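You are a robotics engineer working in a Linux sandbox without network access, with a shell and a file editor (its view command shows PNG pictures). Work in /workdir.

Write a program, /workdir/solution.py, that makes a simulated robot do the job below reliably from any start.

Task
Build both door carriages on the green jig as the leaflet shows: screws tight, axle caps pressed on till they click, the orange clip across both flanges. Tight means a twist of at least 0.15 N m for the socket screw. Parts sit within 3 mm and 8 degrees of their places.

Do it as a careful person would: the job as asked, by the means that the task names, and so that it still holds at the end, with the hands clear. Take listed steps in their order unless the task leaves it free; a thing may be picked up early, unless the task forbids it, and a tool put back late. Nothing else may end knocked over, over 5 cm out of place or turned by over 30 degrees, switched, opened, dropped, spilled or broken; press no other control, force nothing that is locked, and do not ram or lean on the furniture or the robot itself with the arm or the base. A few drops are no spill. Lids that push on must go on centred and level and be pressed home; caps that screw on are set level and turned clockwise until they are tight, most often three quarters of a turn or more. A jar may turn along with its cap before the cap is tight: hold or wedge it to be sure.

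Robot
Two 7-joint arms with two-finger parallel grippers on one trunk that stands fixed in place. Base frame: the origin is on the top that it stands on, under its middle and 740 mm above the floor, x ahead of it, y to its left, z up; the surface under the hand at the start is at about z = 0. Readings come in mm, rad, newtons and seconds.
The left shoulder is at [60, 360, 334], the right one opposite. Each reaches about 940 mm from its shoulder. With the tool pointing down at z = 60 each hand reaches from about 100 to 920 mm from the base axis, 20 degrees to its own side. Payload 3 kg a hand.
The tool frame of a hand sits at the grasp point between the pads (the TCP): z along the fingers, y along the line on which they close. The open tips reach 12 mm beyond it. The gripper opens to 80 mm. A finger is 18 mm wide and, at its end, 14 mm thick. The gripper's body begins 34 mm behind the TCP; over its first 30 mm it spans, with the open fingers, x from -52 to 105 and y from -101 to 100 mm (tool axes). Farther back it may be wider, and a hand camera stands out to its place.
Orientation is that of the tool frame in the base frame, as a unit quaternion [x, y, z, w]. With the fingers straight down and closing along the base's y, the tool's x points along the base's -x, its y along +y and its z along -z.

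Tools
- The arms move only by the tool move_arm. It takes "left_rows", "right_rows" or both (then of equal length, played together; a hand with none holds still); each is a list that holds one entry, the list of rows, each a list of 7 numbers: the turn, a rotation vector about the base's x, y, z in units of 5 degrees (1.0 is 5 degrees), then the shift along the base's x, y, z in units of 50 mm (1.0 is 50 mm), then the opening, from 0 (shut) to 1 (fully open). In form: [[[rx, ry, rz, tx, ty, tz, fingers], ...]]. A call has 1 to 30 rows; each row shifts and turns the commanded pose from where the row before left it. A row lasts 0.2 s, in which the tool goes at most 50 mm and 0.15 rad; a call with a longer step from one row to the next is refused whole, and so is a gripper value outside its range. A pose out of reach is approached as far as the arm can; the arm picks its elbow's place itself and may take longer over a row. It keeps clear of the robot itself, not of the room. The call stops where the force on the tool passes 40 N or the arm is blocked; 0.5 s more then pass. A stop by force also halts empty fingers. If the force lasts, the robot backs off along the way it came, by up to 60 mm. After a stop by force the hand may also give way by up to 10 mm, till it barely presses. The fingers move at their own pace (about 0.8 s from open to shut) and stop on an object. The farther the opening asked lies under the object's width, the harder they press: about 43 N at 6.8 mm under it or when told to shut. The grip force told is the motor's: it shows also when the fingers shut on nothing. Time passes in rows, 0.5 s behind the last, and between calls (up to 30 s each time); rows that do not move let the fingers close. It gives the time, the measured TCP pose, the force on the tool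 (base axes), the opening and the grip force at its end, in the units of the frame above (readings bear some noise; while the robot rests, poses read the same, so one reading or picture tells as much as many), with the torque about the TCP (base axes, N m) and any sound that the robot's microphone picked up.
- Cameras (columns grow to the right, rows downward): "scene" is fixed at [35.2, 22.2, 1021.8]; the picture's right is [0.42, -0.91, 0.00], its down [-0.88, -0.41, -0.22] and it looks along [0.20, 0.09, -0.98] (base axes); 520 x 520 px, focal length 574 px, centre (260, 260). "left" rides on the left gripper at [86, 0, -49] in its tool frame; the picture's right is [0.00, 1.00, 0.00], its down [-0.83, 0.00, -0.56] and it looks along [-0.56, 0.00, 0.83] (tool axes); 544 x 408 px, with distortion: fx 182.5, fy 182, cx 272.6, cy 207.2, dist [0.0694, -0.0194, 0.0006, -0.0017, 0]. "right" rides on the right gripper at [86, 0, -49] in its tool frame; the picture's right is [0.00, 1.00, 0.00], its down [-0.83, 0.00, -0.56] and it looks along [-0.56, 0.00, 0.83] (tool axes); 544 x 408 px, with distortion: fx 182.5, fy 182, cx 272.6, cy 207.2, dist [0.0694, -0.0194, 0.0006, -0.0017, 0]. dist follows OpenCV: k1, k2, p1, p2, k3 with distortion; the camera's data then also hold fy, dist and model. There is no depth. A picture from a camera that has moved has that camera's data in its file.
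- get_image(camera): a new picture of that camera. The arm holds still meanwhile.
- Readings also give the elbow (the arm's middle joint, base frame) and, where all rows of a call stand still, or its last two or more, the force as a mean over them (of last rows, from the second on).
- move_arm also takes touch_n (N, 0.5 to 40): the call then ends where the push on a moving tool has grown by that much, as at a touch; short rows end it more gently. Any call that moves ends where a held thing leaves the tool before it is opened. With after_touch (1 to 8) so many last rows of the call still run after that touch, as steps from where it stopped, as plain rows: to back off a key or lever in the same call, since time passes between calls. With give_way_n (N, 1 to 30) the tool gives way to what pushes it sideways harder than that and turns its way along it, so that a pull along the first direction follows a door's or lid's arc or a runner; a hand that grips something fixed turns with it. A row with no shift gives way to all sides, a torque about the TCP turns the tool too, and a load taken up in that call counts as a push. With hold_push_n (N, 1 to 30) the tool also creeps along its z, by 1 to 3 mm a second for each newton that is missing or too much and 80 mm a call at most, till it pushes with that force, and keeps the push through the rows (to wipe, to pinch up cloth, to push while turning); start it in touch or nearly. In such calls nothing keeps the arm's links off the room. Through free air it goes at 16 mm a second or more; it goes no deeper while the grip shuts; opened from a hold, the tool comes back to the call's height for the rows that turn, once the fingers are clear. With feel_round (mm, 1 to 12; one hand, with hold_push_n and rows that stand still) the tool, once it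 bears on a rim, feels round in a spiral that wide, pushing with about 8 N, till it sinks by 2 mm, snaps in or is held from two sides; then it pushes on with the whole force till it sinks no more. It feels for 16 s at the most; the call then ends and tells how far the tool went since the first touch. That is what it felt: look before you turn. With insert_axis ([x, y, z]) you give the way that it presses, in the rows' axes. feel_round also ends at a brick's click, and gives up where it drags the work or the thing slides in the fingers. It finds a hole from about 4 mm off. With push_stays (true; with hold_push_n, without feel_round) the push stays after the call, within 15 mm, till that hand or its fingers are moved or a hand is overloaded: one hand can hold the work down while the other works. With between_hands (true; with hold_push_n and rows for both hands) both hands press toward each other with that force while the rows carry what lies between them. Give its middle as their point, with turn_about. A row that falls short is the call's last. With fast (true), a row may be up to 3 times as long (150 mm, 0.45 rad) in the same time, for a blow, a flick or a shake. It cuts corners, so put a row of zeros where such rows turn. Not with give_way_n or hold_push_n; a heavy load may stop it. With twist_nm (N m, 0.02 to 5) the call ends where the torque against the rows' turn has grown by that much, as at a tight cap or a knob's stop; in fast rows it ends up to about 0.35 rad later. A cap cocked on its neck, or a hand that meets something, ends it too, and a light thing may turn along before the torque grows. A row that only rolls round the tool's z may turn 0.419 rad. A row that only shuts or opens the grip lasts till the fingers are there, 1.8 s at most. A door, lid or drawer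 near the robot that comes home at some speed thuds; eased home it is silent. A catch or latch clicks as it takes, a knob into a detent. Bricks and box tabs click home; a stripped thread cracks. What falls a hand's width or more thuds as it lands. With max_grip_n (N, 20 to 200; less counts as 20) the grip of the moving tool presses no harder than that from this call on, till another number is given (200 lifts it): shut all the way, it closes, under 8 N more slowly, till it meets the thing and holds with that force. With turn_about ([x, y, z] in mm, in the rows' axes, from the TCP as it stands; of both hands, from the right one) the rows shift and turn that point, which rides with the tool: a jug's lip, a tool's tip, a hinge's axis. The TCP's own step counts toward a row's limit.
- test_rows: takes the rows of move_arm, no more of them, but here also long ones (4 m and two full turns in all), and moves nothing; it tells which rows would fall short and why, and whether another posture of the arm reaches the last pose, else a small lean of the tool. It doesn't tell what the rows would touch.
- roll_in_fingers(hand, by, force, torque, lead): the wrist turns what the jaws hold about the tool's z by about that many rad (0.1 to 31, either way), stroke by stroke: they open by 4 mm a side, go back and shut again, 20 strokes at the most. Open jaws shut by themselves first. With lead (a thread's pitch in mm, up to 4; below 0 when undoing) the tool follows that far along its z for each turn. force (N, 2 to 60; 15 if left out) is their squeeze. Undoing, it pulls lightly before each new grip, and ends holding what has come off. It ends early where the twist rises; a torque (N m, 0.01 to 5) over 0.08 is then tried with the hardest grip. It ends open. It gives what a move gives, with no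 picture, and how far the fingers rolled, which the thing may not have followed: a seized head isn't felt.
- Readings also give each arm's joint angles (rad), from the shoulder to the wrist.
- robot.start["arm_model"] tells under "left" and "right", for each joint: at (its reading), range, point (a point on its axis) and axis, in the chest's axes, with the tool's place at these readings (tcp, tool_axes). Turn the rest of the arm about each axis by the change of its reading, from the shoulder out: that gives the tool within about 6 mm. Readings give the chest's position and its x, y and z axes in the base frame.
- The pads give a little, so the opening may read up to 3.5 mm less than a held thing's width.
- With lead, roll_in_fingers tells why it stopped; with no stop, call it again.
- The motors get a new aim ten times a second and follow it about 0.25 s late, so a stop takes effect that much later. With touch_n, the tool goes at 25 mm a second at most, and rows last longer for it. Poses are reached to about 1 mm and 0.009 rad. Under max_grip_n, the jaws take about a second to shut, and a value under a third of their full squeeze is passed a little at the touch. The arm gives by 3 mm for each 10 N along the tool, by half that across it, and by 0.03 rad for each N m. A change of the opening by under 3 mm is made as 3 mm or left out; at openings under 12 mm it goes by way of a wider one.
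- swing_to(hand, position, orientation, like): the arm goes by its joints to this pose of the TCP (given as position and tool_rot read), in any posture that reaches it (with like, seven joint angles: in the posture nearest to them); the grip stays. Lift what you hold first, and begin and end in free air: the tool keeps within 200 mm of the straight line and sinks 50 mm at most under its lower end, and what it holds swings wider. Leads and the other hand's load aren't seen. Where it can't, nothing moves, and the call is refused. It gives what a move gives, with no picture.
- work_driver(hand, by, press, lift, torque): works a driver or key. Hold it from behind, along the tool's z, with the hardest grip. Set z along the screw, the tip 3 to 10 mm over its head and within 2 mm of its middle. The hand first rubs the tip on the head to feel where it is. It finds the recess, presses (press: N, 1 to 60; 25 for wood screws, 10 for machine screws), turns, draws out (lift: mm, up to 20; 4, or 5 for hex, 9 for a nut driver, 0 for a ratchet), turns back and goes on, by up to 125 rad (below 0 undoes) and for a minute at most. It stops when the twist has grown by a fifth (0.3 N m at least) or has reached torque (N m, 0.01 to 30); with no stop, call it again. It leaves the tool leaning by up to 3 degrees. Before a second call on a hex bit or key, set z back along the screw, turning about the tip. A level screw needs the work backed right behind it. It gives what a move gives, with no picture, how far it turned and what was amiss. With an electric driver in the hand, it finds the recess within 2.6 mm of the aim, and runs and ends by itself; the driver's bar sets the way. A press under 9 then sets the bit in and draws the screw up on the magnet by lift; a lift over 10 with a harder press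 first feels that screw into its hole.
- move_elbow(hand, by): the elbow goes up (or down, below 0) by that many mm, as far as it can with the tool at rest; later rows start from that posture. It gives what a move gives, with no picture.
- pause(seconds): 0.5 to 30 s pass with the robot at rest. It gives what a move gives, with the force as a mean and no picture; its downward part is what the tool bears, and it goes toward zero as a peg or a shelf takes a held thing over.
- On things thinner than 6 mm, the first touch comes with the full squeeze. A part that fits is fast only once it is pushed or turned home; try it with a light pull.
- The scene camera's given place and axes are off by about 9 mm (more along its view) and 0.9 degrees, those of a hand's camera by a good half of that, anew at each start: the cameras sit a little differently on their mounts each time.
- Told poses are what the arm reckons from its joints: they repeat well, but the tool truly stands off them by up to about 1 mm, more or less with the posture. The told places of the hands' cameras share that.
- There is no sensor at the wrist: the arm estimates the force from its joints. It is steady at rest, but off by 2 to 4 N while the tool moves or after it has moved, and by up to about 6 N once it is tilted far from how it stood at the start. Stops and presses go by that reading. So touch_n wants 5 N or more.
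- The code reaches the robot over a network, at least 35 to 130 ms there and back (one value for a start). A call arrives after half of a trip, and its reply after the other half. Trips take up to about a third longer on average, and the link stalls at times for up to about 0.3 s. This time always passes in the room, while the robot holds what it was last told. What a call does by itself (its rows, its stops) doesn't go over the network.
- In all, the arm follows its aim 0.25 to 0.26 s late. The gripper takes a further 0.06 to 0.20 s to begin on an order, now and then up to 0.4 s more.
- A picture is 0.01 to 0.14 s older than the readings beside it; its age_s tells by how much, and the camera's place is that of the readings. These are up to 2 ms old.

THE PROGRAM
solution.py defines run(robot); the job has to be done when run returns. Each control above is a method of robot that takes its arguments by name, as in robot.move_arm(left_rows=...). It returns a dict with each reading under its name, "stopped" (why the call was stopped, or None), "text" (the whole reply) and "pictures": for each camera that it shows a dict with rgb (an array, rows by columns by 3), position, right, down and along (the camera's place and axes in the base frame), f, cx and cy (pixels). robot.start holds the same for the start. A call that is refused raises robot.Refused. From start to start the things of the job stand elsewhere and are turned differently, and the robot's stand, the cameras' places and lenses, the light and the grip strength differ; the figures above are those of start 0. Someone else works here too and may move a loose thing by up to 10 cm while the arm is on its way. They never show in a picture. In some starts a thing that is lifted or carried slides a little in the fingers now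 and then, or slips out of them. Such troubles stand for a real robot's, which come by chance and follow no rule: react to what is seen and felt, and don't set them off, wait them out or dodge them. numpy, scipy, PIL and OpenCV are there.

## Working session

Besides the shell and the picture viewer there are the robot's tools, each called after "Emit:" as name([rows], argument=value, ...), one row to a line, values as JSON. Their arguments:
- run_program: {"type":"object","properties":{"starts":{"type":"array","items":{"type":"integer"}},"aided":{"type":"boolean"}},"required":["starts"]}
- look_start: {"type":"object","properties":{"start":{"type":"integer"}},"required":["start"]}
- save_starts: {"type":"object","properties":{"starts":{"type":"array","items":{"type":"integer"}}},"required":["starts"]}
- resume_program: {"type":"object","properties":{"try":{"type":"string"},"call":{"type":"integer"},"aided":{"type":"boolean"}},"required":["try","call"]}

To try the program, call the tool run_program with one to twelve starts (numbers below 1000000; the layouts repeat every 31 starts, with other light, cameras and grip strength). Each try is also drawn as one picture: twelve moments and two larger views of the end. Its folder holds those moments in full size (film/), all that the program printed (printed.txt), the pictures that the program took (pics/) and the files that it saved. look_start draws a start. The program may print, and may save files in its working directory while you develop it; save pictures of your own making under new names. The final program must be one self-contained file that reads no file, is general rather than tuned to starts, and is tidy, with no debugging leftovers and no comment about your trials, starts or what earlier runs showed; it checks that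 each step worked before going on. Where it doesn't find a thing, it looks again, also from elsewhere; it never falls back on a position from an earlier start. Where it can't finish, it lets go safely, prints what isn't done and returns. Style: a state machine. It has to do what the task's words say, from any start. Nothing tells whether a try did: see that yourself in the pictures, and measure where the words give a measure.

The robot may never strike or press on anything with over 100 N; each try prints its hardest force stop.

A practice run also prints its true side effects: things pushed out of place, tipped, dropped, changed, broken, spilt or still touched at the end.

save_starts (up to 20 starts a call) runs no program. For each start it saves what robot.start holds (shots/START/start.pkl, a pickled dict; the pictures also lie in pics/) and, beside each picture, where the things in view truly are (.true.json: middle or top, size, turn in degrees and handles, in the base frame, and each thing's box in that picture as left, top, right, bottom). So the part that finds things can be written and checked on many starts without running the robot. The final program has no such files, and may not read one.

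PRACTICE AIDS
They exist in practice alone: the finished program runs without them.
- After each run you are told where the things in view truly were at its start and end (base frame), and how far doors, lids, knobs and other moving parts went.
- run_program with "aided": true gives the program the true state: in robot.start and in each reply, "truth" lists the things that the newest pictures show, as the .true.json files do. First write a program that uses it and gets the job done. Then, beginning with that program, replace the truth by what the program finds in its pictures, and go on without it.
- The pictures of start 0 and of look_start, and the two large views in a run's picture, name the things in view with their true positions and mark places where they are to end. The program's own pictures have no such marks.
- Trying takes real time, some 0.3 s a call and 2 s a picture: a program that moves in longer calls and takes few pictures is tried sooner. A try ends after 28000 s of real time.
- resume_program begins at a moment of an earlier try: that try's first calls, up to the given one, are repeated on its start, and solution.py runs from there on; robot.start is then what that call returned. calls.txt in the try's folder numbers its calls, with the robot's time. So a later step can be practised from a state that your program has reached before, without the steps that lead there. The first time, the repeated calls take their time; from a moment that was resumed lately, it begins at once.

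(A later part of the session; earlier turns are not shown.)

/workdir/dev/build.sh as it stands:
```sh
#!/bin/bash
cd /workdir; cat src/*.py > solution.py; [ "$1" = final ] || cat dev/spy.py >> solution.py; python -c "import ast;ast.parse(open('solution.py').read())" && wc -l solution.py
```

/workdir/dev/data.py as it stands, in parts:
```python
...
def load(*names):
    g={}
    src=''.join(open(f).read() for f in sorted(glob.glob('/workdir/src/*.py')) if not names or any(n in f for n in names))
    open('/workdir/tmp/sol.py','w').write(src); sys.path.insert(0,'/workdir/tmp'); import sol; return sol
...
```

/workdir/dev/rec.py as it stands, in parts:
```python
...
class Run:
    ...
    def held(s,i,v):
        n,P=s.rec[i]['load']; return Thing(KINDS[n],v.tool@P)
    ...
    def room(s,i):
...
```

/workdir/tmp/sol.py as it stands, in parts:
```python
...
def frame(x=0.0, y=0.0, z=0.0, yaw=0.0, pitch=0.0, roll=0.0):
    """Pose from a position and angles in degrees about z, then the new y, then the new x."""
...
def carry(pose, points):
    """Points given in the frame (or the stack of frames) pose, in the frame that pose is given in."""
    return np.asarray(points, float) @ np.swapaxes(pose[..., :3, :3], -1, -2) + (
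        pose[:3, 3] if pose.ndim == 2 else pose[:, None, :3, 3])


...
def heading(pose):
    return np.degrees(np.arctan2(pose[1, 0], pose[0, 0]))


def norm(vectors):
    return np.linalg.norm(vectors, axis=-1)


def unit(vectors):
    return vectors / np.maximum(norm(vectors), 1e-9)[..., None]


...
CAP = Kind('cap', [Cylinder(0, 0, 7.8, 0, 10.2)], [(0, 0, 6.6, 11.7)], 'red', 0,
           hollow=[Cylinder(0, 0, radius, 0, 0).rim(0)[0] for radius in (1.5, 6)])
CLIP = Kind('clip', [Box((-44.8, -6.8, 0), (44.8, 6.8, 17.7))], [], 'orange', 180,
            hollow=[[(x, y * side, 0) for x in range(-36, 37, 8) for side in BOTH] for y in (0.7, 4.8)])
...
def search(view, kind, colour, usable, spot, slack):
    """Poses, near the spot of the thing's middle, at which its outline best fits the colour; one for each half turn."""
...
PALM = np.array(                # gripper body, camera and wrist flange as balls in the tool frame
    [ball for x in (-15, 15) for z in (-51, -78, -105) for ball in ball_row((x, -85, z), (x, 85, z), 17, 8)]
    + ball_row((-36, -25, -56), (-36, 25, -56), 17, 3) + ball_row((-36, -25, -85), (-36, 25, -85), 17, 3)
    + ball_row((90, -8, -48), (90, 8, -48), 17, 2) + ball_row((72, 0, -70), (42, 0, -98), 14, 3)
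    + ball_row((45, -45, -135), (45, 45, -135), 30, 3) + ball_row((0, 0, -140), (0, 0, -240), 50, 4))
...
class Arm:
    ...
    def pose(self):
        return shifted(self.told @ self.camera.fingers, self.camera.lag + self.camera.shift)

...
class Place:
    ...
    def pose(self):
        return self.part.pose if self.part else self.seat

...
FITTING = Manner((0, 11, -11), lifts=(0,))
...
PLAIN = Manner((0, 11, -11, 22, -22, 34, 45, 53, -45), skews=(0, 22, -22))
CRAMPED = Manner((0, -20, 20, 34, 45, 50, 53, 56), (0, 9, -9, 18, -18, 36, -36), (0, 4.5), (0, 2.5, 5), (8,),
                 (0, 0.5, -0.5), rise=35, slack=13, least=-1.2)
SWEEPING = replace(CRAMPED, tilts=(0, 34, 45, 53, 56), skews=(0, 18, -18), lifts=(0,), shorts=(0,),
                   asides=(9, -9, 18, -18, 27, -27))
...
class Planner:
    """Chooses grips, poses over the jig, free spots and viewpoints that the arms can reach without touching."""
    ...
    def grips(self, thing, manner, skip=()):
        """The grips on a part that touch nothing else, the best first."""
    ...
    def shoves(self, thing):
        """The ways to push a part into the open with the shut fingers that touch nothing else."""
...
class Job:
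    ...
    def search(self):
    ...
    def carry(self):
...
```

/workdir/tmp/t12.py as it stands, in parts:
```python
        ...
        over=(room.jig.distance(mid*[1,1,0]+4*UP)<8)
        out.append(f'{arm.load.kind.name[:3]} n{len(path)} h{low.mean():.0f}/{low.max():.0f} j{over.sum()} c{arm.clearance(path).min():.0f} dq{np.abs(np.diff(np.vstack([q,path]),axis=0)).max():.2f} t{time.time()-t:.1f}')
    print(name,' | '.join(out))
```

```bash
cd /workdir; tail -40 solution.py; cat dev/rec.py; cat dev/spy.py
```

```text
    """a Job as it stood at the look numbered n of an earlier run"""
    d = pickle.load(open(f'/workdir/runs/{name}/rec.pkl', 'rb')); r = [x for x in d['rec'] if x['n'] <= n][-1]
    nxt = [x for x in d['rec'] if x['n'] > n and x['state'] != 'SURVEY']
    if r['state'] in ('SURVEY', 'CHECK', 'TIGHTEN'): r = dict(nxt[0], side=r['side'], load=None)
    for k in ('arm_model',): robot.start[k] = d['start'][k]
    KINDS = {k.name: k for k in (BRACKET, BLOCK, SCREW, WHEEL, CAP, CLIP, JIG, TABS, KEY, HOLDER, LEAFLET, STAND, WALL)}
    j = Job(robot); room = j.room; CTX['job'] = j; CTX['n'] = n
    for a in j.arms:
        a.camera.__dict__.update(d['cams'][a.side])
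        if a.side == r['side']: j.arm = room.working = a
    room.fixtures = [Thing(KINDS[k], P) for k, P in d['fixtures']]; room.jig = Thing(JIG, r['jig']); room.loose = [Thing(KINDS[k[0]], *k[1:]) for k in r['loose']]
    j.places = lay_out(room.jig)
    for p in j.places:
        if p.name in dict(r['fitted']):
            p.part = Thing(p.kind, dict(r['fitted'])[p.name]); room.fitted.append(p.part); p.done = p.kind is not SCREW or p.part.pose[2, 3] < 20
    j.place = next((p for p in j.places if not p.done), None)
    return j
def drive(j, state, until=lambda j, s: False):
    while state is not State.END and not until(j, state): state = j.step(state)
    return state

# ---- experiment: what the robot allows near its base
import re
def _run(robot):
    j = restore(robot, '053_start57', 706); out = []; rng = np.random.default_rng(1)
    j.arms[0].line(shifted(j.arms[0].pose, 60 * UP))
    R, L = j.arms
    for arm, foot, betas, tilts, flip in ((R, R, (80, 50, 23, 0, -25, -50, -80), (40, 60), 0), (L, R, (23, 50, 80), (-25, 5), 180), (L, L, (-50, -23, 0, 25, 50), (40, 60), 0), (R, L, (-23, -50), (-25, 5), 180)):
        j.use(arm); c = foot.chain.shoulder * [1, 1, 0]
        for beta in betas:
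            u = frame(yaw=beta)[:3, 0]
            try: arm.travel(tool_frame(*(c + 250 * u + 170 * UP), beta + flip, np.mean(tilts)), opening=60)
            except Trouble as e: say('XX', e); continue
            for k in range(14):
                tilt, off = rng.uniform(*tilts), rng.uniform(-55, 55)
                P = lambda r, z: tool_frame(*(c + r * u + z * UP), beta + off + flip, tilt)
                z = lowest(tilt) + rng.uniform(0, 4); poses = [P(250, 170), P(250, z), P(70, z)]
                t = j.link.call('test_rows', **arm.rows(arm.steps(poses)))['text']
                out.append(dict(side=arm.side, foot=foot.side, c=c, beta=beta, tilt=tilt, off=off, text=t, poses=poses, joints=[a.joints for a in j.arms]))
    pickle.dump(out, open('probe.pkl', 'wb')); print(len(out))
import sys; sys.path.insert(0,'/workdir/dev')
from data import *
S=load(); np.set_printoptions(suppress=True,linewidth=200,precision=1)
from sol import *
KINDS={k.name:k for k in (BRACKET,BLOCK,SCREW,WHEEL,CAP,CLIP,JIG,TABS,KEY,HOLDER,LEAFLET,STAND,WALL)}
NAMES = {'bracket': 'roller bracket', 'block': 'anti-jump block', 'wheel': 'door wheel', 'clip': 'pair clip', 'cap': 'axle cap', 'screw': 'socket screw'}
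class Run:
    def __init__(s,name):
        s.d=pickle.load(open(glob.glob(f'/workdir/runs/{name}*/rec.pkl')[0] if '_' not in name else f'/workdir/runs/{name}/rec.pkl','rb')); s.rec=s.d['rec']; s.cams={}
        for side,c in s.d['cams'].items(): s.cams[side]=Camera(); s.cams[side].__dict__.update(c)
        for side,c in s.cams.items():
            if c.told_mount is None:
                sh=c.shift; c.__init__(); c.calibrate([s.view(i) for i,r in enumerate(s.rec) if r['side']==side and r['state']=='SURVEY']); c.shift=sh
    def view(s,i):
        r=s.rec[i]; return View(s.cams[r['side']],dict(r['pic'],rgb=cv2.imdecode(r['png'],1)),r['told'],r['opening'],r['others'])
    def held(s,i,v):
        n,P=s.rec[i]['load']; return Thing(KINDS[n],v.tool@P)
    def fitted(s,i):
        return [Thing(KINDS[n.split()[0] if ' on ' in n or ' in ' in n else n.split()[-1]],P) for n,P in s.rec[i]['fitted']]
    def true(s,i,th):
        c=[t for t in s.rec[i]['truth'] if t['name']==NAMES[th.kind.name]]
        return min(c,key=lambda t:norm(np.array(t['centre'])-th.middle)) if c else None
    def room(s,i):
        class R: start=dict(s.d['start'])
        link=Link(R); room=Room(); arms=[Arm(link,room,x) for x in ('right','left')]; r=s.rec[i]
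        room.fixtures=[Thing(KINDS[n],P) for n,P in s.d['fixtures']]; room.jig=Thing(JIG,r['jig']); room.loose=[Thing(KINDS[k[0]],*k[1:]) for k in r['loose']]; room.fitted=s.fitted(i)
        for a,q in zip(arms,r['joints']):
            a.camera=s.cams[a.side]; put(a,q)
            if a.side==r['side']:
                room.working=a; a.load=r['load'] and Thing(KINDS[r['load'][0]],r['load'][1]); link.readings[a.side+'_opening']=r['opening']
        return room,arms
def put(a,q):
    P=a.chain.forward(q[None])[0][0]; L=a.link.readings; L[a.side+'_joint angles']=q; L[a.side+'_position']=P[:3,3]; L[a.side+'_tool_rot']=Rotation.from_matrix(P[:3,:3]).as_quat()
def crop(v,centre,things=(),half=45,size=360,text='',blockers=()):
    c=np.round(v.project(np.array(centre,float))); z=size/(2*half)
    im=cv2.warpAffine(v.rgb,np.c_[np.eye(2)*z,size/2-c*z],(size,size),flags=cv2.INTER_CUBIC)
    for t,col in zip(things,[(255,0,255),(0,255,255),(255,255,0),(0,255,0)]*9):
        p,_=visible_edges(v,t,[b for b in list(things)+list(blockers) if b is not t and norm(b.middle-t.middle)>5])
        for q in (v.project(carry(t.pose,p))-c)*z+size/2: cv2.circle(im,tuple(np.round(q*8).astype(int)),10,col,-1,cv2.LINE_AA,3)
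    cv2.putText(im,text,(4,14),0,0.45,(255,255,0),1); return im


# ---- development spy (not part of the final program)
import pickle, time, os, sys, traceback
LOGF = open('log.txt', 'w', buffering=1); REC = []; CTX = {'state': None, 'job': None, 'truth': []}
def say(*a): print(*a, file=LOGF)
def r1(v): return np.round(np.array(v, float), 1).tolist()
NAMES = {'bracket': 'roller bracket', 'block': 'anti-jump block', 'wheel': 'door wheel', 'clip': 'pair clip', 'cap': 'axle cap', 'screw': 'socket screw', 'jig': 'jig'}
def true_of(th):
    c = [t for t in CTX['truth'] if t['name'] == NAMES.get(th.kind.name)]
    if not c: return ''
    t = min(c, key=lambda t: norm(np.array(t['centre']) - th.middle))
    return f"TRUE d={r1(np.array(t['centre']) - th.middle)} yaw={t['yaw']} tilt={t['tilt']}"
_call = Link.call
def call(s, control, **k):
    t = time.time()
    try: r = _call(s, control, **k)
    except Blocked as e: say('      REFUSED', e); raise
    if control == 'get_image': CTX['img'] = r; return r
    if control == 'test_rows':
        CTX['n'] = CTX.get('n', 0) + 1; say(f"      #{CTX['n']} test", r['text'][:400].replace('\n', ' | ')); return r
    side = k.get('hand') or ('left' if 'left_rows' in k else 'right'); rows = k.get(side + '_rows', [[]])[0]
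    o = {a: b for a, b in k.items() if not a.endswith('_rows') and a not in ('hand', 'like', 'orientation', 'position', 'insert_axis')}
    extra = [l[:150] for l in r['text'].split('\n') if not l.startswith(('left', 'right', 'chest', 'clock', 'stops so', 'hardest press'))]
    CTX['n'] = CTX.get('n', 0) + 1
    say(f"      #{CTX['n']} {r['clock']:.1f} {control[:5]} {side[0]} n={len(rows)} {o or ''} at {r[side + '_position']} F{r[side + '_wrist_force']} op {r[side + '_opening']} {CTX['state'] == 'TIGHTEN' and 'T%s g%s' % (r[side + '_wrist_torque'], r[side + '_finger_force']) or ''} {extra or ''}")
    CTX['text'] = r['text']
    return r
Link.call = call
def look(s):
    o = s.link.call('get_image', camera=s.side); CTX['truth'] = o.get('truth', []); CTX['n'] = CTX.get('n', 0) + 1
    others = np.vstack([arm.balls(arm.joints) for arm in s.room.arms if arm is not s])
    v = View(s.camera, o['pictures'][s.side], s.told, s.opening, others); j = CTX['job']
    REC.append(dict(n=CTX['n'], state=CTX['state'], side=s.side, told=s.told, opening=s.opening, others=others, truth=CTX['truth'], pic={a: b for a, b in o['pictures'][s.side].items() if a != 'rgb'},
        png=cv2.imencode('.png', np.asarray(o['pictures'][s.side]['rgb']))[1], place=j.place and j.place.name, load=s.load and (s.load.kind.name, s.load.pose.copy()), joints=[a.joints for a in j.arms],
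        loose=[(t.kind.name, t.pose.copy(), t.doubt, t.checked, t.astray) for t in j.room.loose], fitted=[(p.name, p.part.pose.copy()) for p in j.places if p.part], jig=j.room.jig and j.room.jig.pose.copy()))
    say(f"      #{CTX['n']} look {s.side[0]} [{len(REC) - 1}]")
    return v
Arm.look = look
_refit = Room.refit
def refit(s, thing, view, play, *a, **k):
    seen = _refit(s, thing, view, play, *a, **k); nm = [n for n, v in globals().items() if v is play]
    say(f"    refit {thing.kind.name} {nm} moved {r1(seen.thing.middle - thing.middle)} turn {r1(np.degrees(turn_between(thing.pose, seen.thing.pose)))} sup {seen.support:.2f} out {seen.outline:.2f} fill {seen.fill:.2f} -> {r1(seen.thing.middle)} {heading(seen.thing.pose):.1f}", true_of(seen.thing))
    return seen
Room.refit = refit
_locate = locate
def locate(kind, *a):
    seen = _locate(kind, *a); t = seen.thing
    say(f"    locate {kind.name} {r1(t.middle)} tilt {np.degrees(np.arccos(t.pose[2, 2].clip(-1, 1))):.0f} out {seen.outline:.2f} sup {seen.support:.2f} shown {seen.shown:.2f}", true_of(t)); return seen
_step = Job.step
def step(s, state):
    CTX['state'], CTX['job'] = state.name, s; t = time.process_time(); old = s.trouble
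    say(f"== {state.name} {s.place and s.place.name} #{CTX.get('n', 0)}")
    new = _step(s, state)
    if s.trouble is not old and not isinstance(s.trouble, Trouble): print(''.join(traceback.format_exception(s.trouble))[-600:])
    if s.trouble is not old: say('  !! TROUBLE', s.trouble); CTX.setdefault('troubles', []).append(f"#{CTX['n']} {state.name} {s.place and s.place.kind.name}: {str(s.trouble)[:70]}")
    if state is State.SURVEY: say('  loose', [(t.kind.name, r1(t.middle), round(float(t.doubt), 1)) for t in s.room.loose], 'missing', {k.name: n for k, n in s.missing().items()})
    if state is State.CHOOSE and new in (State.APPROACH, State.SHOVE):
        g = s.grip; say(f"  grip {g.thing.kind.name} {r1(g.thing.middle)} {g.arm.side} direct={s.direct} yaw {heading(g.pose @ frame(pitch=180)):.0f} tilt {np.degrees(np.arcsin(g.pose[2, 0])):.0f} shove {g.shove is not None and r1(g.shove)} astray {g.thing.astray is not None} at {r1(g.local[:3, 3])} w {g.width} op {g.opening} cost {g.cost:.1f} cpu {time.process_time() - t:.1f}")
    CTX.setdefault('count', Counter())[state.name] += 1
    return new
Job.step = step
_run = run
def run(robot):
    t = time.time()
    try: _run(robot)
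    except Exception: say(traceback.format_exc()); print(traceback.format_exc()[-700:])
    j = CTX['job']
    pickle.dump(dict(rec=REC, start={k: v for k, v in robot.start.items() if k != 'pictures'}, cams={a.side: a.camera.__dict__ for a in j.arms}, fixtures=[(t.kind.name, t.pose) for t in j.room.fixtures]), open('rec.pkl', 'wb'))
    c = CTX.get('count', Counter())
    print(f"clock {j.link.readings['clock']:.0f} real {time.time() - t:.0f} cpu {time.process_time():.0f} calls {CTX['n']} stage {c['STAGE']} search {c['SEARCH']} inspect {c['INSPECT']} shove {c['SHOVE']} approach {c['APPROACH']}")
    for x in CTX.get('troubles', [])[:8]: print(x)
def restore(robot, name, n):
    """a Job as it stood at the look numbered n of an earlier run"""
    d = pickle.load(open(f'/workdir/runs/{name}/rec.pkl', 'rb')); r = [x for x in d['rec'] if x['n'] <= n][-1]
    nxt = [x for x in d['rec'] if x['n'] > n and x['state'] != 'SURVEY']
    if r['state'] in ('SURVEY', 'CHECK', 'TIGHTEN'): r = dict(nxt[0], side=r['side'], load=None)
    for k in ('arm_model',): robot.start[k] = d['start'][k]
    KINDS = {k.name: k for k in (BRACKET, BLOCK, SCREW, WHEEL, CAP, CLIP, JIG, TABS, KEY, HOLDER, LEAFLET, STAND, WALL)}
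    j = Job(robot); room = j.room; CTX['job'] = j; CTX['n'] = n
    for a in j.arms:
        a.camera.__dict__.update(d['cams'][a.side])
        if a.side == r['side']: j.arm = room.working = a
    room.fixtures = [Thing(KINDS[k], P) for k, P in d['fixtures']]; room.jig = Thing(JIG, r['jig']); room.loose = [Thing(KINDS[k[0]], *k[1:]) for k in r['loose']]
    j.places = lay_out(room.jig)
    for p in j.places:
        if p.name in dict(r['fitted']):
            p.part = Thing(p.kind, dict(r['fitted'])[p.name]); room.fitted.append(p.part); p.done = p.kind is not SCREW or p.part.pose[2, 3] < 20
    j.place = next((p for p in j.places if not p.done), None)
    return j
def drive(j, state, until=lambda j, s: False):
    while state is not State.END and not until(j, state): state = j.step(state)
    return state
```

```bash
cd /workdir; dev/build.sh final; cp solution.py tmp/check_v8.py; cmp tmp/check_v8.py tmp/final_v8.py && echo same; cat > tmp/p1.py <<'E'
import sys; sys.path.insert(0,'/workdir/dev')
from rec import *
import re
out=pickle.load(open('runs/055_start57/probe.pkl','rb'))
from collections import Counter
print(Counter(re.sub(r'[\d.]+','N',o['text'])[:230] for o in out).most_common(12))
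for o in out[:20]: print(o['side'],o['foot'],o['beta'],round(o['tilt']),round(o['off']),o['text'][:200])
E
python tmp/p1.py; cat dev/data.py | head -30
```

```text
2494 solution.py
same
[("right hand would fall short: row N (row N: the arm would meet the robot's body; short by N mm and N rad; no clear posture reaches the last pose from here)", 104), ("left hand would fall short: row N (row N: the arm would meet the robot's body; short by N mm and N rad; no clear posture reaches the last pose from here)", 102), ("right hand would fall short: row N, N (row N: the arm would meet the robot's body; short by N mm and N rad; no clear posture reaches the last pose from here)", 7), ('right hand would fall short: row N (row N: the arm would meet the other arm; short by N mm and N rad; no clear posture reaches the last pose from here)', 7), ("right hand would fall short: row N (row N: the arm would meet the robot's body; short by N mm and N rad; no clear posture reaches the last pose from here; it does with the tool turned by [N, N, N] rad about the base axes)", 6), ('left hand would fall short: row N (row N: the arm would meet the other arm; short by N mm and N rad; no clear posture reaches the last pose from here)', 5), ("left hand would fall short: row N (row N: the arm would meet the robot's body; short by N mm and N rad; no clear posture reaches the last pose from here; it does with the tool turned by [-N, N, N] rad about the base axes)", 3), ("right hand would fall short: row N, N, N (row N: the arm would meet the robot's body; short by N mm and N rad; no clear posture reaches the last pose from here)", 2), ("left hand would fall short: row N, N (row N: the arm would meet the robot's body; short by N mm and N rad; no clear posture reaches the last pose from here)", 1), ('left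 hand would fall short: row N (row N: joint N at its end (N is at the shoulder); short by N mm and N rad; no clear posture reaches the last pose from here)', 1)]
right right 80 50 50 right hand would fall short: row 1, 2, 3 (row 1: the arm would meet the robot's body; short by 1.0 mm and 0.628 rad; no clear posture reaches the last pose from here)
right right 80 59 -21 right hand would fall short: row 2, 3 (row 2: the arm would meet the robot's body; short by 18.0 mm and 0.0 rad; no clear posture reaches the last pose from here)
right right 80 57 -10 right hand would fall short: row 2, 3 (row 2: the arm would meet the robot's body; short by 20.0 mm and 0.0 rad; no clear posture reaches the last pose from here)
right right 80 41 28 right hand would fall short: row 3 (row 3: the arm would meet the robot's body; short by 75.0 mm and 0.0 rad; no clear posture reaches the last pose from here)
right right 80 47 32 right hand would fall short: row 2, 3 (row 2: the arm would meet the robot's body; short by 143.0 mm and 0.0 rad; no clear posture reaches the last pose from here)
right right 80 49 -40 right hand would fall short: row 3 (row 3: the arm would meet the robot's body; short by 60.0 mm and 0.0 rad; no clear posture reaches the last pose from here)
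right right 80 44 -26 right hand would fall short: row 2, 3 (row 2: the arm would meet the robot's body; short by 8.0 mm and 0.0 rad; no clear posture reaches the last pose from here)
right right 80 46 -2 right hand would fall short: row 2, 3 (row 2: the arm would meet the robot's body; short by 25.0 mm and 0.0 rad; no clear posture reaches the last pose from here)
right right 80 59 25 right hand would fall short: row 1, 2, 3 (row 1: the arm would meet the robot's body; short by 0.0 mm and 0.105 rad; no clear posture reaches the last pose from here)
right right 80 46 -37 right hand would fall short: row 3 (row 3: the arm would meet the robot's body; short by 65.0 mm and 0.0 rad; no clear posture reaches the last pose from here)
right right 80 50 -42 right hand would fall short: row 3 (row 3: the arm would meet the robot's body; short by 59.0 mm and 0.0 rad; no clear posture reaches the last pose from here)
right right 80 56 12 right hand would fall short: row 2, 3 (row 2: the arm would meet the robot's body; short by 37.0 mm and 0.0 rad; no clear posture reaches the last pose from here)
right right 80 41 3 right hand would fall short: row 2, 3 (row 2: the arm would meet the robot's body; short by 8.0 mm and 0.0 rad; no clear posture reaches the last pose from here)
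right right 80 41 16 right hand would fall short: row 3 (row 3: the arm would meet the robot's body; short by 75.0 mm and 0.0 rad; no clear posture reaches the last pose from here)
right right 50 52 -26 right hand would fall short: row 3 (row 3: the arm would meet the robot's body; short by 59.0 mm and 0.0 rad; no clear posture reaches the last pose from here)
right right 50 50 1 right hand would fall short: row 3 (row 3: the arm would meet the robot's body; short by 59.0 mm and 0.0 rad; no clear posture reaches the last pose from here)
right right 50 43 35 right hand would fall short: row 3 (row 3: the arm would meet the robot's body; short by 72.0 mm and 0.0 rad; no clear posture reaches the last pose from here)
right right 50 56 -34 right hand would fall short: row 3 (row 3: the arm would meet the robot's body; short by 53.0 mm and 0.0 rad; no clear posture reaches the last pose from here)
right right 50 44 -46 right hand would fall short: row 3 (row 3: the arm would meet the robot's body; short by 66.0 mm and 0.0 rad; no clear posture reaches the last pose from here)
right right 50 57 41 right hand would fall short: row 3 (row 3: the arm would meet the robot's body; short by 59.0 mm and 0.0 rad; no clear posture reaches the last pose from here)
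import pickle,numpy as np,glob,sys,cv2,time
def load(*names):
    g={}
    src=''.join(open(f).read() for f in sorted(glob.glob('/workdir/src/*.py')) if not names or any(n in f for n in names))
    open('/workdir/tmp/sol.py','w').write(src); sys.path.insert(0,'/workdir/tmp'); import sol; return sol
def survey(k):
    st,L=pickle.load(open(f'/workdir/runs/022_start{k}/survey.pkl','rb'))
    T={}
    for h,o,r in L:
        for t in o['truth']: T[(t['name'],tuple(t['centre']))]=t
    return st,L,list(T.values())
def grid(ims,cols,fn='/workdir/tmp/a.png',rgb=True):
    ims=list(ims)
    while len(ims)%cols: ims.append(0*ims[0])
    im=np.vstack([np.hstack(ims[i:i+cols]) for i in range(0,len(ims),cols)])
    cv2.imwrite(fn,im[...,::-1] if rgb and im.ndim==3 else im)
def views_of(S,L,cams=None):
    cams=cams or {s:S.Camera() for s in('right','left')}
    V=[]
    for h,o,r in L:
        tool=S.rigid(r[h+'_position'],S.Rotation.from_quat(r[h+'_tool_rot']).as_matrix())
        v=S.View(cams[h],o['pictures'][h],tool,r[h+'_opening']); v.side=h; V.append(v)
    return cams,V
def calibrated(S,k):
    st,L,T=survey(k); out=pickle.load(open('/workdir/tmp/cal.pkl','rb'))
    cams={s:S.Camera() for s in('right','left')}
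    for s,c in cams.items(): c.__dict__.update(out[k,s])
    return st,views_of(S,L,cams)[1],T
def truth_things(S,T):
    K={'roller bracket':S.BRACKET,'anti-jump block':S.BLOCK,'door wheel':S.WHEEL,'pair clip':S.CLIP,'axle cap':S.CAP,'socket screw':S.SCREW,'hex key':S.KEY,'screw holder':S.HOLDER}
```

```bash
cd /workdir; cat > tmp/p2.py <<'E'
import sys; sys.path.insert(0,'/workdir/dev')
from rec import *
import re
out=pickle.load(open('runs/055_start57/probe.pkl','rb'))
B=[]
for o in out:
    m=re.search(r"fall short: row 3 \(row 3: the arm would meet the robot's body; short by ([\d.]+) mm",o['text'])
    if not m: continue
    d=float(m[1]); P=o['poses'][2].copy(); u=unit((o['poses'][1]-P)[:3,3]); P[:3,3]+=d*u
    B.append(dict(o,P=P,r=70+d))
print(len(B))
pickle.dump(B,open('tmp/B.pkl','wb'))
for key in sorted({(b['side'],b['foot'],b['beta']) for b in B}):
    bs=sorted([b for b in B if (b['side'],b['foot'],b['beta'])==key],key=lambda b:b['tilt'])
    s=''
    for b in bs:
        pts=carry(b['P'],PALM[:,:3]); rad=norm(pts[:,:2]-b['c'][:2])-PALM[:,3]; k=np.argmin(rad)
        s+=f" [t{b['tilt']:.0f} o{b['off']:.0f} r{b['r']:.0f}: {rad[k]:.0f}@{pts[k,2]:.0f}]"
    print(key,s)
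E
python tmp/p2.py
```

```text
215
('left', 'left', -50)  [t42 o-12 r145: 92@113] [t43 o-25 r142: 92@115] [t43 o24 r143: 93@115] [t43 o46 r137: 93@114] [t45 o-12 r139: 92@116] [t49 o33 r133: 93@118] [t51 o47 r129: 93@116] [t51 o8 r128: 91@117] [t51 o41 r129: 93@117] [t54 o-7 r123: 91@119] [t54 o-21 r123: 90@120] [t54 o6 r122: 91@120] [t55 o-21 r122: 91@121] [t58 o39 r128: 101@125]
('left', 'left', -23)  [t40 o-23 r147: 93@115] [t40 o-37 r143: 92@113] [t41 o-37 r143: 92@115] [t42 o-14 r145: 92@114] [t44 o7 r140: 91@117] [t45 o14 r139: 92@118] [t46 o51 r133: 93@116] [t51 o-15 r130: 92@120] [t54 o25 r123: 90@121] [t54 o51 r133: 101@62] [t56 o19 r121: 91@122] [t58 o45 r133: 105@127] [t58 o-9 r116: 91@124] [t59 o41 r128: 101@125]
('left', 'left', 0)  [t42 o-21 r142: 89@113] [t43 o-8 r140: 89@115] [t46 o21 r135: 90@117] [t47 o49 r130: 90@119] [t47 o-19 r133: 89@118] [t48 o21 r132: 90@117] [t49 o11 r129: 88@118] [t50 o-3 r128: 89@119] [t52 o25 r125: 89@117] [t54 o24 r122: 88@119] [t55 o-16 r119: 88@119] [t58 o26 r115: 88@125] [t59 o44 r130: 103@127] [t60 o-50 r139: 110@66]
('left', 'left', 25)  [t42 o45 r133: 87@116] [t44 o-47 r133: 90@114] [t44 o35 r135: 88@115] [t47 o5 r128: 85@117] [t49 o41 r126: 86@117] [t50 o47 r123: 86@117] [t50 o-41 r123: 86@118] [t51 o-0 r121: 85@117] [t53 o-16 r121: 86@118] [t55 o-2 r115: 85@121] [t56 o0 r112: 84@121] [t57 o46 r125: 97@125] [t60 o26 r115: 91@129]
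('left', 'left', 50)  [t42 o3 r132: 80@116] [t44 o-16 r130: 81@115] [t45 o-51 r136: 95@117] [t46 o12 r128: 81@118] [t47 o-46 r125: 85@118] [t47 o7 r123: 80@119] [t48 o-0 r122: 80@116] [t49 o-55 r140: 96@62] [t52 o0 r115: 80@117] [t55 o-38 r115: 84@120] [t56 o-18 r109: 80@124] [t57 o46 r123: 94@126] [t58 o-25 r114: 87@127] [t59 o-30 r115: 90@125]
('left', 'right', 23)  [t-24 o-47 r149: 93@70] [t-23 o-13 r137: 106@84] [t-23 o-49 r159: 99@70] [t-21 o53 r166: 97@69] [t-17 o-24 r146: 103@83] [t-14 o-49 r160: 92@71] [t-10 o-8 r149: 105@79] [t-6 o-27 r153: 99@76] [t-6 o49 r171: 94@68] [t-2 o-48 r175: 97@66]
('left', 'right', 50)  [t-20 o-6 r140: 108@83] [t-20 o-2 r139: 107@83] [t-19 o-28 r143: 101@83] [t-19 o-16 r143: 105@83] [t-19 o31 r143: 100@82] [t-12 o-42 r150: 92@72] [t-9 o-2 r150: 107@78] [t-6 o-0 r152: 105@75] [t-6 o-13 r154: 103@77] [t-3 o-41 r168: 100@69] [t-1 o47 r171: 93@68] [t-0 o-35 r166: 104@67] [t-0 o-49 r184: 101@68]
('left', 'right', 80)  [t-22 o-32 r139: 99@86] [t-20 o13 r139: 104@81] [t-19 o-3 r139: 106@82] [t-18 o-20 r143: 104@83] [t-13 o-16 r147: 103@82] [t-11 o15 r149: 103@79] [t-7 o-27 r152: 98@75] [t-6 o-24 r153: 99@77] [t-4 o37 r156: 97@68] [t-3 o40 r160: 94@66] [t-1 o-4 r156: 104@71] [t3 o34 r159: 93@122] [t5 o-10 r164: 95@255]
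('right', 'left', -50)  [t-24 o-50 r157: 96@73] [t-21 o-2 r139: 108@83] [t-18 o30 r145: 102@83] [t-16 o24 r147: 103@80] [t-15 o26 r147: 102@81] [t-15 o-20 r147: 104@82] [t-12 o-24 r150: 102@80] [t-12 o43 r152: 92@72] [t-12 o-25 r150: 102@79] [t-9 o11 r153: 106@78] [t5 o50 r194: 102@118]
('right', 'left', -23)  [t-20 o35 r149: 106@84] [t-18 o11 r140: 104@83] [t-14 o-23 r146: 101@82] [t-14 o-27 r146: 99@79] [t-14 o-42 r152: 95@71] [t-12 o34 r147: 97@79] [t-11 o-22 r149: 100@79] [t-10 o32 r149: 97@80] [t-6 o35 r152: 96@78] [t-1 o43 r170: 97@69]
('right', 'right', -80)  [t40 o-48 r145: 99@115] [t42 o-4 r130: 78@113] [t43 o-12 r130: 78@114] [t44 o-9 r128: 79@116] [t48 o-53 r149: 105@62] [t49 o20 r121: 79@116] [t53 o13 r114: 79@117] [t53 o21 r114: 80@118] [t56 o32 r111: 81@124] [t57 o-48 r139: 110@122] [t57 o-9 r102: 76@123] [t58 o-20 r105: 78@123] [t59 o13 r102: 77@124] [t59 o28 r111: 86@126]
('right', 'right', -50)  [t41 o-34 r136: 85@114] [t41 o-36 r136: 86@113] [t42 o51 r139: 96@67] [t42 o-15 r136: 84@113] [t43 o1 r133: 83@114] [t46 o-44 r128: 86@117] [t51 o-5 r119: 82@120] [t51 o-38 r121: 84@120] [t52 o-26 r119: 83@118] [t53 o12 r116: 82@117] [t54 o-25 r115: 82@119] [t55 o3 r111: 82@122] [t57 o48 r126: 97@122] [t59 o33 r121: 95@127]
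('right', 'right', -25)  [t43 o-31 r137: 87@115] [t44 o54 r145: 98@67] [t46 o31 r132: 87@115] [t47 o16 r130: 86@117] [t47 o29 r130: 87@115] [t48 o0 r128: 86@115] [t48 o32 r129: 87@118] [t49 o-14 r126: 85@118] [t50 o52 r138: 100@62] [t52 o34 r123: 87@119] [t55 o-6 r115: 85@120] [t57 o26 r115: 87@125] [t58 o-53 r130: 98@62] [t60 o-26 r118: 95@129]
('right', 'right', 0)  [t42 o-33 r140: 90@114] [t44 o-12 r139: 89@114] [t46 o-11 r135: 89@118] [t46 o-21 r135: 89@117] [t50 o-32 r129: 90@117] [t50 o31 r129: 90@117] [t53 o21 r125: 90@119] [t54 o0 r119: 88@117] [t55 o11 r119: 89@123] [t55 o3 r116: 87@120] [t57 o-12 r115: 88@125] [t57 o-41 r125: 96@125] [t59 o-11 r109: 86@126] [t59 o30 r126: 101@128]
('right', 'right', 23)  [t40 o-26 r147: 93@113] [t41 o-27 r146: 94@115] [t42 o15 r145: 93@114] [t43 o-14 r143: 92@115] [t47 o5 r135: 91@116] [t47 o-6 r133: 90@117] [t48 o18 r133: 91@117] [t52 o37 r128: 92@119] [t54 o-35 r126: 93@119] [t54 o-41 r125: 92@119] [t55 o17 r123: 91@120] [t57 o-48 r133: 104@125] [t57 o15 r118: 91@126] [t60 o-28 r122: 98@127]
('right', 'right', 50)  [t40 o19 r147: 92@115] [t43 o35 r142: 94@116] [t44 o-46 r136: 93@117] [t44 o15 r142: 93@117] [t45 o30 r140: 93@115] [t45 o-54 r146: 99@66] [t50 o1 r129: 91@119] [t52 o-26 r129: 92@120] [t54 o37 r125: 93@119] [t56 o-34 r123: 92@123] [t57 o42 r130: 101@124] [t57 o41 r129: 100@124] [t58 o-9 r115: 90@125] [t59 o-38 r132: 106@127]
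('right', 'right', 80)  [t41 o28 r145: 92@114] [t41 o16 r145: 91@116] [t46 o-37 r135: 91@118] [t49 o-40 r130: 91@117] [t50 o-42 r129: 92@119]
```

```bash
cd /workdir; cat > tmp/p3.py <<'E'
import sys; sys.path.insert(0,'/workdir/dev')
from rec import *
B=pickle.load(open('tmp/B.pkl','rb'))
for b in B:
    sg=1 if b['foot']=='right' else -1
    pts=carry(b['P'],PALM[:,:3]); b['pts']=(pts-b['c'])*[1,sg,1]
A=np.array([b['pts'] for b in B])
def res(p,show=False):
    ox,oy,r0,k,z0,rtop=p
    rad=norm(A[...,:2]-[ox,oy]); z=A[...,2]
    # cone: r0 at z=60 with slope k ; floor at rtop
    s=np.hypot(1,k)
    d=np.minimum((rad-(r0-k*(z-60)))/s, rad-rtop)-PALM[:,3]
    return d.min(1)
from scipy.optimize import least_squares
f=least_squares(res,[3,6,100,.3,0,70],loss='soft_l1'); print(f.x,np.percentile(res(f.x),[0,5,25,50,75,95,100]))
r=res(f.x)
for b,x in zip(B,r):
    if abs(x)>5: print(b['side'],b['foot'],b['beta'],f"t{b['tilt']:.0f} o{b['off']:.0f} r{b['r']:.0f} {x:.1f}")
E
python tmp/p3.py
```

```text
[ 4.   6.4 97.4  0.2  0.  70. ] [-9.8 -4.2 -1.3 -0.   1.5 11.1 20.7]
right right 50 t57 o41 r129 8.7
right right 50 t59 o-38 r132 15.2
right right 50 t57 o42 r130 8.8
right right 23 t57 o-48 r133 8.2
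right right 23 t60 o-28 r122 8.7
right right 0 t59 o30 r126 13.7
right right 0 t57 o-41 r125 8.2
right right -25 t58 o-53 r130 5.2
right right -25 t60 o-26 r118 11.1
right right -50 t59 o33 r121 14.2
right right -80 t48 o-53 r149 15.3
right right -80 t57 o-48 r139 20.7
right right -80 t59 o28 r111 8.0
right right -80 t40 o-48 r145 15.5
left right 23 t-6 o49 r171 -9.1
left right 23 t-10 o-8 r149 5.7
left right 23 t-23 o-13 r137 8.0
left right 23 t-21 o53 r166 -6.0
left right 23 t-14 o-49 r160 -5.8
left right 23 t-17 o-24 r146 5.0
left right 50 t-9 o-2 r150 5.2
left right 50 t-20 o-2 r139 6.5
left right 50 t-1 o47 r171 -9.8
left right 50 t-20 o-6 r140 7.9
left right 50 t-19 o-16 r143 5.2
left right 50 t-12 o-42 r150 -8.1
left right 80 t3 o34 r159 -6.5
left right 80 t-19 o-3 r139 6.2
left right 80 t-3 o40 r160 -6.5
left left -50 t58 o39 r128 9.5
left left -23 t58 o45 r133 14.3
left left -23 t59 o41 r128 11.1
left left 0 t60 o-50 r139 6.3
left left 0 t59 o44 r130 15.9
left left 25 t57 o46 r125 11.7
left left 25 t60 o26 r115 7.5
left left 50 t58 o-25 r114 6.0
left left 50 t59 o-30 r115 7.9
left left 50 t57 o46 r123 12.3
right left -23 t-18 o11 r140 5.8
right left -23 t-14 o-42 r152 -8.1
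right left -23 t-20 o35 r149 7.9
right left -50 t-21 o-2 r139 8.0
right left -50 t-12 o43 r152 -8.2
right left -50 t-24 o-50 r157 -5.4
```

```bash
cd /workdir; sed -n 70,129p src/20_shapes.py; cat tmp/x8.py; cat tmp/ed.py; grep -n "CHOOSE\|TROUBLE" runs/053_start57/log.txt | tail -30 | cut -c1-160
```

```text
        square = b * b - a * ((offsets ** 2).sum(1) - (self.radius - 0.05) ** 2)
        root = np.sqrt(np.maximum(square, 0))
        first = (self.bottom + 0.05 - points[:, 2]) / rays[:, 2]
        second = (self.top - 0.05 - points[:, 2]) / rays[:, 2]
        enter = np.maximum((-b - root) / a, np.minimum(first, second))
        leave = np.minimum((-b + root) / a, np.maximum(first, second))
        return (square > 0) & (enter < leave) & (leave > 0) & (enter < 1)


class Kind:
    """What a thing is made of: solids, and rings (x, y, radius, height) that show on its faces."""

    def __init__(self, name, solids, rings=(), colour=None, period=360, margin=0.0, rest=LEVEL, hollow=None):
        self.name, self.solids, self.colour, self.margin = name, solids, colour, margin
        self.rest = rest                        # how it usually lies on a level top
        self.hollow = hollow                    # points in an opening of its underside, and points on the rim around it
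        self.period = period                    # the turn about its z after which it looks the same; 0 if round
        self.rings = [Cylinder(x, y, radius, z, z).rim(z) for x, y, radius, z in rings]
        self.corners = np.vstack([solid.corners for solid in solids])
        self.middle = (self.corners.min(0) + self.corners.max(0)) / 2
        self.radius, self.size = norm(self.corners - self.middle).max(), np.ptp(self.corners, axis=0)
        self.skin = np.vstack([solid.edges(self.middle + 1000)[0] for solid in solids])
        self.core = max(solids, key=lambda solid: np.ptp(solid.corners, axis=0).prod()).corners.mean(0)

    def distance(self, points):
        return np.min([solid.distance(points) for solid in self.solids], 0) - self.margin


@dataclass(eq=False)
class Thing:
    kind: Kind
    pose: np.ndarray
    doubt: float = 0.0                          # how far off the pose may be, in mm
    checked: bool = True                        # whether it is known how it lies
    astray: np.ndarray = None                   # its pose over the top under it, unless it lies in its usual way

    @property
    def lie(self):
        return self.kind.rest if self.astray is None else self.astray

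    @property
    def ground(self):
        """The frame of the top under it."""
        return self.pose @ inverse(self.lie)

    @property
    def middle(self):
        return carry(self.pose, self.kind.middle)

    @property
    def skin(self):
        return carry(self.pose, self.kind.skin)

    def distance(self, points):
        return self.kind.distance(carry(inverse(self.pose), points))

    def hides(self, points, eye):
        """Which of the points it hides from the eye."""
        local = carry(inverse(self.pose), np.vstack([points, eye]))
        return np.any([solid.hides(local[:-1], local[-1]) for solid in self.kind.solids], 0)

# ---- experiment: what the robot allows near its base
import re
def _run(robot):
    j = restore(robot, '053_start57', 706); out = []; rng = np.random.default_rng(1)
    j.arms[0].line(shifted(j.arms[0].pose, 60 * UP))
    R, L = j.arms
    for arm, foot, betas, tilts, flip in ((R, R, (80, 50, 23, 0, -25, -50, -80), (40, 60), 0), (L, R, (23, 50, 80), (-25, 5), 180), (L, L, (-50, -23, 0, 25, 50), (40, 60), 0), (R, L, (-23, -50), (-25, 5), 180)):
        j.use(arm); c = foot.chain.shoulder * [1, 1, 0]
        for beta in betas:
            u = frame(yaw=beta)[:3, 0]
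            try: arm.travel(tool_frame(*(c + 250 * u + 170 * UP), beta + flip, np.mean(tilts)), opening=60)
            except Trouble as e: say('XX', e); continue
            for k in range(14):
                tilt, off = rng.uniform(*tilts), rng.uniform(-55, 55)
                P = lambda r, z: tool_frame(*(c + r * u + z * UP), beta + off + flip, tilt)
                z = lowest(tilt) + rng.uniform(0, 4); poses = [P(250, 170), P(250, z), P(70, z)]
                t = j.link.call('test_rows', **arm.rows(arm.steps(poses)))['text']
                out.append(dict(side=arm.side, foot=foot.side, c=c, beta=beta, tilt=tilt, off=off, text=t, poses=poses, joints=[a.joints for a in j.arms]))
    pickle.dump(out, open('probe.pkl', 'wb')); print(len(out))
def sub(f,a,b,n=1):
    f='/workdir/src/'+f if '/' not in f else f
    s=open(f).read(); assert s.count(a)>=1,(f,a); open(f,'w').write(s.replace(a,b,n))
def cut(f,a,b,new):
    """replace from a up to (not including) b; b None = end"""
    f='/workdir/src/'+f if '/' not in f else f
    s=open(f).read(); i=s.index(a); j=len(s) if b is None else s.index(b,i+1); open(f,'w').write(s[:i]+new+s[j:])
1638:== CHOOSE cap on the right axle of the right bracket #1292
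1647:== CHOOSE cap on the right axle of the right bracket #1298
1676:  !! TROUBLE no way to take a cap
1678:== CHOOSE cap on the right axle of the right bracket #1326
1687:== CHOOSE cap on the right axle of the right bracket #1332
1740:  !! TROUBLE no way to take a cap
1742:== CHOOSE cap on the right axle of the right bracket #1384
1751:== CHOOSE cap on the right axle of the right bracket #1390
1820:  !! TROUBLE no way to take a cap
1822:== CHOOSE cap on the right axle of the right bracket #1458
1831:== CHOOSE cap on the right axle of the right bracket #1464
1900:  !! TROUBLE no way to take a cap
1902:== CHOOSE cap on the right axle of the right bracket #1532
1911:== CHOOSE cap on the right axle of the right bracket #1538
1964:  !! TROUBLE no way to take a cap
1966:== CHOOSE cap on the right axle of the right bracket #1590
1975:== CHOOSE cap on the right axle of the right bracket #1596
2016:  !! TROUBLE no way to take a cap
2018:== CHOOSE cap on the right axle of the right bracket #1636
2027:== CHOOSE cap on the right axle of the right bracket #1642
2102:  !! TROUBLE no way to take a cap
2104:== CHOOSE cap on the right axle of the right bracket #1716
2113:== CHOOSE cap on the right axle of the right bracket #1722
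2172:  !! TROUBLE no way to take a cap
2174:== CHOOSE cap on the right axle of the right bracket #1780
2183:== CHOOSE cap on the right axle of the right bracket #1786
2252:  !! TROUBLE no way to take a cap
2254:== CHOOSE cap on the right axle of the right bracket #1854
2264:== CHOOSE cap on the right axle of the right bracket #1861
2333:  !! TROUBLE no way to take a cap
```

```bash
cd /workdir; cat > tmp/p4.py <<'E'
import sys; sys.path.insert(0,'/workdir/dev')
from rec import *
import sol
R=Run('053_start57'); i=max(k for k,r in enumerate(R.rec) if r['n']<=706); room,arms=R.room(i+3)
P=Planner(room)
print([(t.kind.name,t.middle,heading(t.pose)) for t in room.loose+room.fixtures])
cap=[t for t in room.loose if t.kind is CAP][-1]; clip=[t for t in room.loose if t.kind is CLIP][-1]
def true(pose):
    p=carry(pose,PALM[:,:3])-[60,-360,0]; rad=norm(p[:,:2]-[4,6.4]); return (np.minimum((rad-(97.4-.2*(p[:,2]-60)))/1.02,rad-70)-PALM[:,3]).min()
def d(g): return f"{g.arm.side} cost {g.cost:.1f} op {g.opening} yaw {heading(g.pose@frame(pitch=180)):.0f} tilt {np.degrees(np.arcsin(g.pose[2,0])):.0f} at {g.pose[:3,3]} held {g.held[:3,3]} true {true(g.pose):.1f} {true(g.hover):.1f}"
for name,m in (('cramped',CRAMPED),('sweep',SWEEPING),('sweep2',replace(SWEEPING,tilts=(-12,-18,-24),shorts=(0,4)))):
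    t=time.time(); G=P.grips(cap,m); print(name,len(G),f'{time.time()-t:.1f}')
    for g in G[:4]: print('   ',d(g))
    print('  best true')
    for g in sorted(G,key=lambda g:-true(g.pose))[:8]: print('   ',d(g), G.index(g))
G=P.shoves(cap); print('shoves',len(G))
for g in sorted(G,key=lambda g:-true(g.pose))[:5]: print('   ',d(g),g.shove)
for m in (FITTING,PLAIN,CRAMPED,SWEEPING):
    G=P.grips(clip,m); print('clip',len(G))
    for g in G[:4]: print('   ',d(g))
E
python tmp/p4.py
```

```text
[('cap', array([ 173.9, -312. ,    5.1]), np.float64(-0.0031347145161951507)), ('clip', array([81.4, 10.6,  8.8]), np.float64(74.54372191759606)), ('leaflet', array([567.4,   6.6, 131.4]), np.float64(-1.0289727112694707)), ('leaflet stand', array([597.2,   6.1,  50. ]), np.float64(-1.0288513320363168)), ('back wall', array([715.7,   0. , 115. ]), np.float64(0.0)), ('jig tabs', array([265.6,  29.7,   2.5]), np.float64(-90.00183876592246)), ('key', array([ 274.8, -435.1,   91.1]), np.float64(100.92392502558552)), ('key holder', array([ 265.8, -386.9,   41. ]), np.float64(-79.24561427211043))]
cramped 34 1.1
    right cost 15.4 op 24.0 yaw 75 tilt 50 at [ 174.7 -309.1   16.3] held [-10.5  -0.   12.8] true -12.7 7.9
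    right cost 17.3 op 24.0 yaw 75 tilt 50 at [ 174.7 -309.1   16.3] held [-10.5  -0.   12.8] true -12.7 7.9
    right cost 17.5 op 24.0 yaw 75 tilt 53 at [ 174.7 -308.9   16. ] held [-10.9   0.   12.2] true -10.7 10.6
    right cost 17.7 op 24.0 yaw 75 tilt 50 at [ 174.7 -309.1   16.3] held [-10.5  -0.   12.8] true -12.7 7.9
  best trueTraceback (most recent call last):
  File "/workdir/tmp/p4.py", line 15, in <module>
    for g in sorted(G,key=lambda g:-true(g.pose))[:8]: print('   ',d(g), G.index(g))
                                                                         ~~~~~~~^^^
  File "<string>", line 20, in __eq__
ValueError: The truth value of an array with more than one element is ambiguous. Use a.any() or a.all()
```

```bash
cd /workdir; sed -i 's/G.index(g)/[k for k,x in enumerate(G) if x is g]/' tmp/p4.py; python tmp/p4.py
```

```text
[('cap', array([ 173.9, -312. ,    5.1]), np.float64(-0.0031347145161951507)), ('clip', array([81.4, 10.6,  8.8]), np.float64(74.54372191759606)), ('leaflet', array([567.4,   6.6, 131.4]), np.float64(-1.0289727112694707)), ('leaflet stand', array([597.2,   6.1,  50. ]), np.float64(-1.0288513320363168)), ('back wall', array([715.7,   0. , 115. ]), np.float64(0.0)), ('jig tabs', array([265.6,  29.7,   2.5]), np.float64(-90.00183876592246)), ('key', array([ 274.8, -435.1,   91.1]), np.float64(100.92392502558552)), ('key holder', array([ 265.8, -386.9,   41. ]), np.float64(-79.24561427211043))]
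cramped 34 1.0
    right cost 15.4 op 24.0 yaw 75 tilt 50 at [ 174.7 -309.1   16.3] held [-10.5  -0.   12.8] true -12.7 7.9
    right cost 17.3 op 24.0 yaw 75 tilt 50 at [ 174.7 -309.1   16.3] held [-10.5  -0.   12.8] true -12.7 7.9
    right cost 17.5 op 24.0 yaw 75 tilt 53 at [ 174.7 -308.9   16. ] held [-10.9   0.   12.2] true -10.7 10.6
    right cost 17.7 op 24.0 yaw 75 tilt 50 at [ 174.7 -309.1   16.3] held [-10.5  -0.   12.8] true -12.7 7.9
  best true
    left cost 28.1 op 24.0 yaw -150 tilt -20 at [ 179.4 -308.8   20.7] held [ 1.1  0.  21.6] true -1.7 11.0 [33]
    left cost 21.4 op 24.0 yaw -150 tilt -20 at [ 179.4 -308.8   16.2] held [-0.4  0.  17.4] true -2.6 10.1 [14]
    left cost 25.9 op 24.0 yaw -150 tilt -20 at [ 177.3 -310.1   20.7] held [ 3.4 -0.  20.8] true -4.2 8.5 [28]
    left cost 19.1 op 24.0 yaw -150 tilt -20 at [ 177.3 -310.1   16.2] held [ 1.9 -0.  16.6] true -5.1 7.6 [6]
    right cost 22.2 op 24.0 yaw 75 tilt 56 at [ 175.4 -306.4   18.9] held [-12.5  -0.   15.4] true -5.8 16.3 [17]
    right cost 24.1 op 24.0 yaw 75 tilt 56 at [ 175.4 -306.4   18.9] held [-12.5  -0.   15.4] true -5.8 16.3 [23]
    right cost 24.4 op 24.0 yaw 75 tilt 56 at [ 175.4 -306.4   18.9] held [-12.5  -0.   15.4] true -5.8 16.3 [25]
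    right cost 25.3 op 24.0 yaw 75 tilt 53 at [ 175.4 -306.5   20.5] held [-13.   -0.   16.9] true -7.4 14.0 [27]
sweep 0 0.8
  best true
sweep2 17 0.9
    left cost 18.4 op 42.0 yaw -150 tilt -24 at [ 170.8 -303.4   16.5] held [ 5.2  0.  15.7] true -2.3 11.5
    left cost 21.9 op 60.0 yaw -150 tilt -24 at [ 166.3 -295.6   16.5] held [ 5.2  0.  15.7] true -2.7 11.1
    left cost 24.0 op 42.0 yaw -150 tilt -24 at [ 174.3 -301.4   16.5] held [ 1.6  0.  17.3] true 1.6 15.4
    left cost 25.0 op 78.0 yaw -165 tilt -24 at [ 168.5 -285.5   16.5] held [ 5.2 -0.  15.7] true -1.0 12.8
  best true
    left cost 31.0 op 78.0 yaw -165 tilt -24 at [ 172.4 -284.5   16.5] held [ 1.6  0.  17.3] true 2.9 16.7 [13]
    left cost 24.0 op 42.0 yaw -150 tilt -24 at [ 174.3 -301.4   16.5] held [ 1.6  0.  17.3] true 1.6 15.4 [2]
    left cost 30.9 op 78.0 yaw -150 tilt -24 at [ 165.3 -285.8   16.5] held [ 1.6  0.  17.3] true 1.5 15.3 [12]
    left cost 27.5 op 60.0 yaw -150 tilt -24 at [ 169.8 -293.6   16.5] held [ 1.6  0.  17.3] true 1.2 15.0 [8]
    left cost 25.0 op 78.0 yaw -165 tilt -24 at [ 168.5 -285.5   16.5] held [ 5.2 -0.  15.7] true -1.0 12.8 [3]
    left cost 18.4 op 42.0 yaw -150 tilt -24 at [ 170.8 -303.4   16.5] held [ 5.2  0.  15.7] true -2.3 11.5 [0]
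    left cost 25.0 op 78.0 yaw -150 tilt -24 at [ 161.8 -287.8   16.5] held [ 5.2  0.  15.7] true -2.4 11.4 [4]
    left cost 21.9 op 60.0 yaw -150 tilt -24 at [ 166.3 -295.6   16.5] held [ 5.2  0.  15.7] true -2.7 11.1 [1]
shoves 0
clip 0
clip 0
clip 0
clip 0
```

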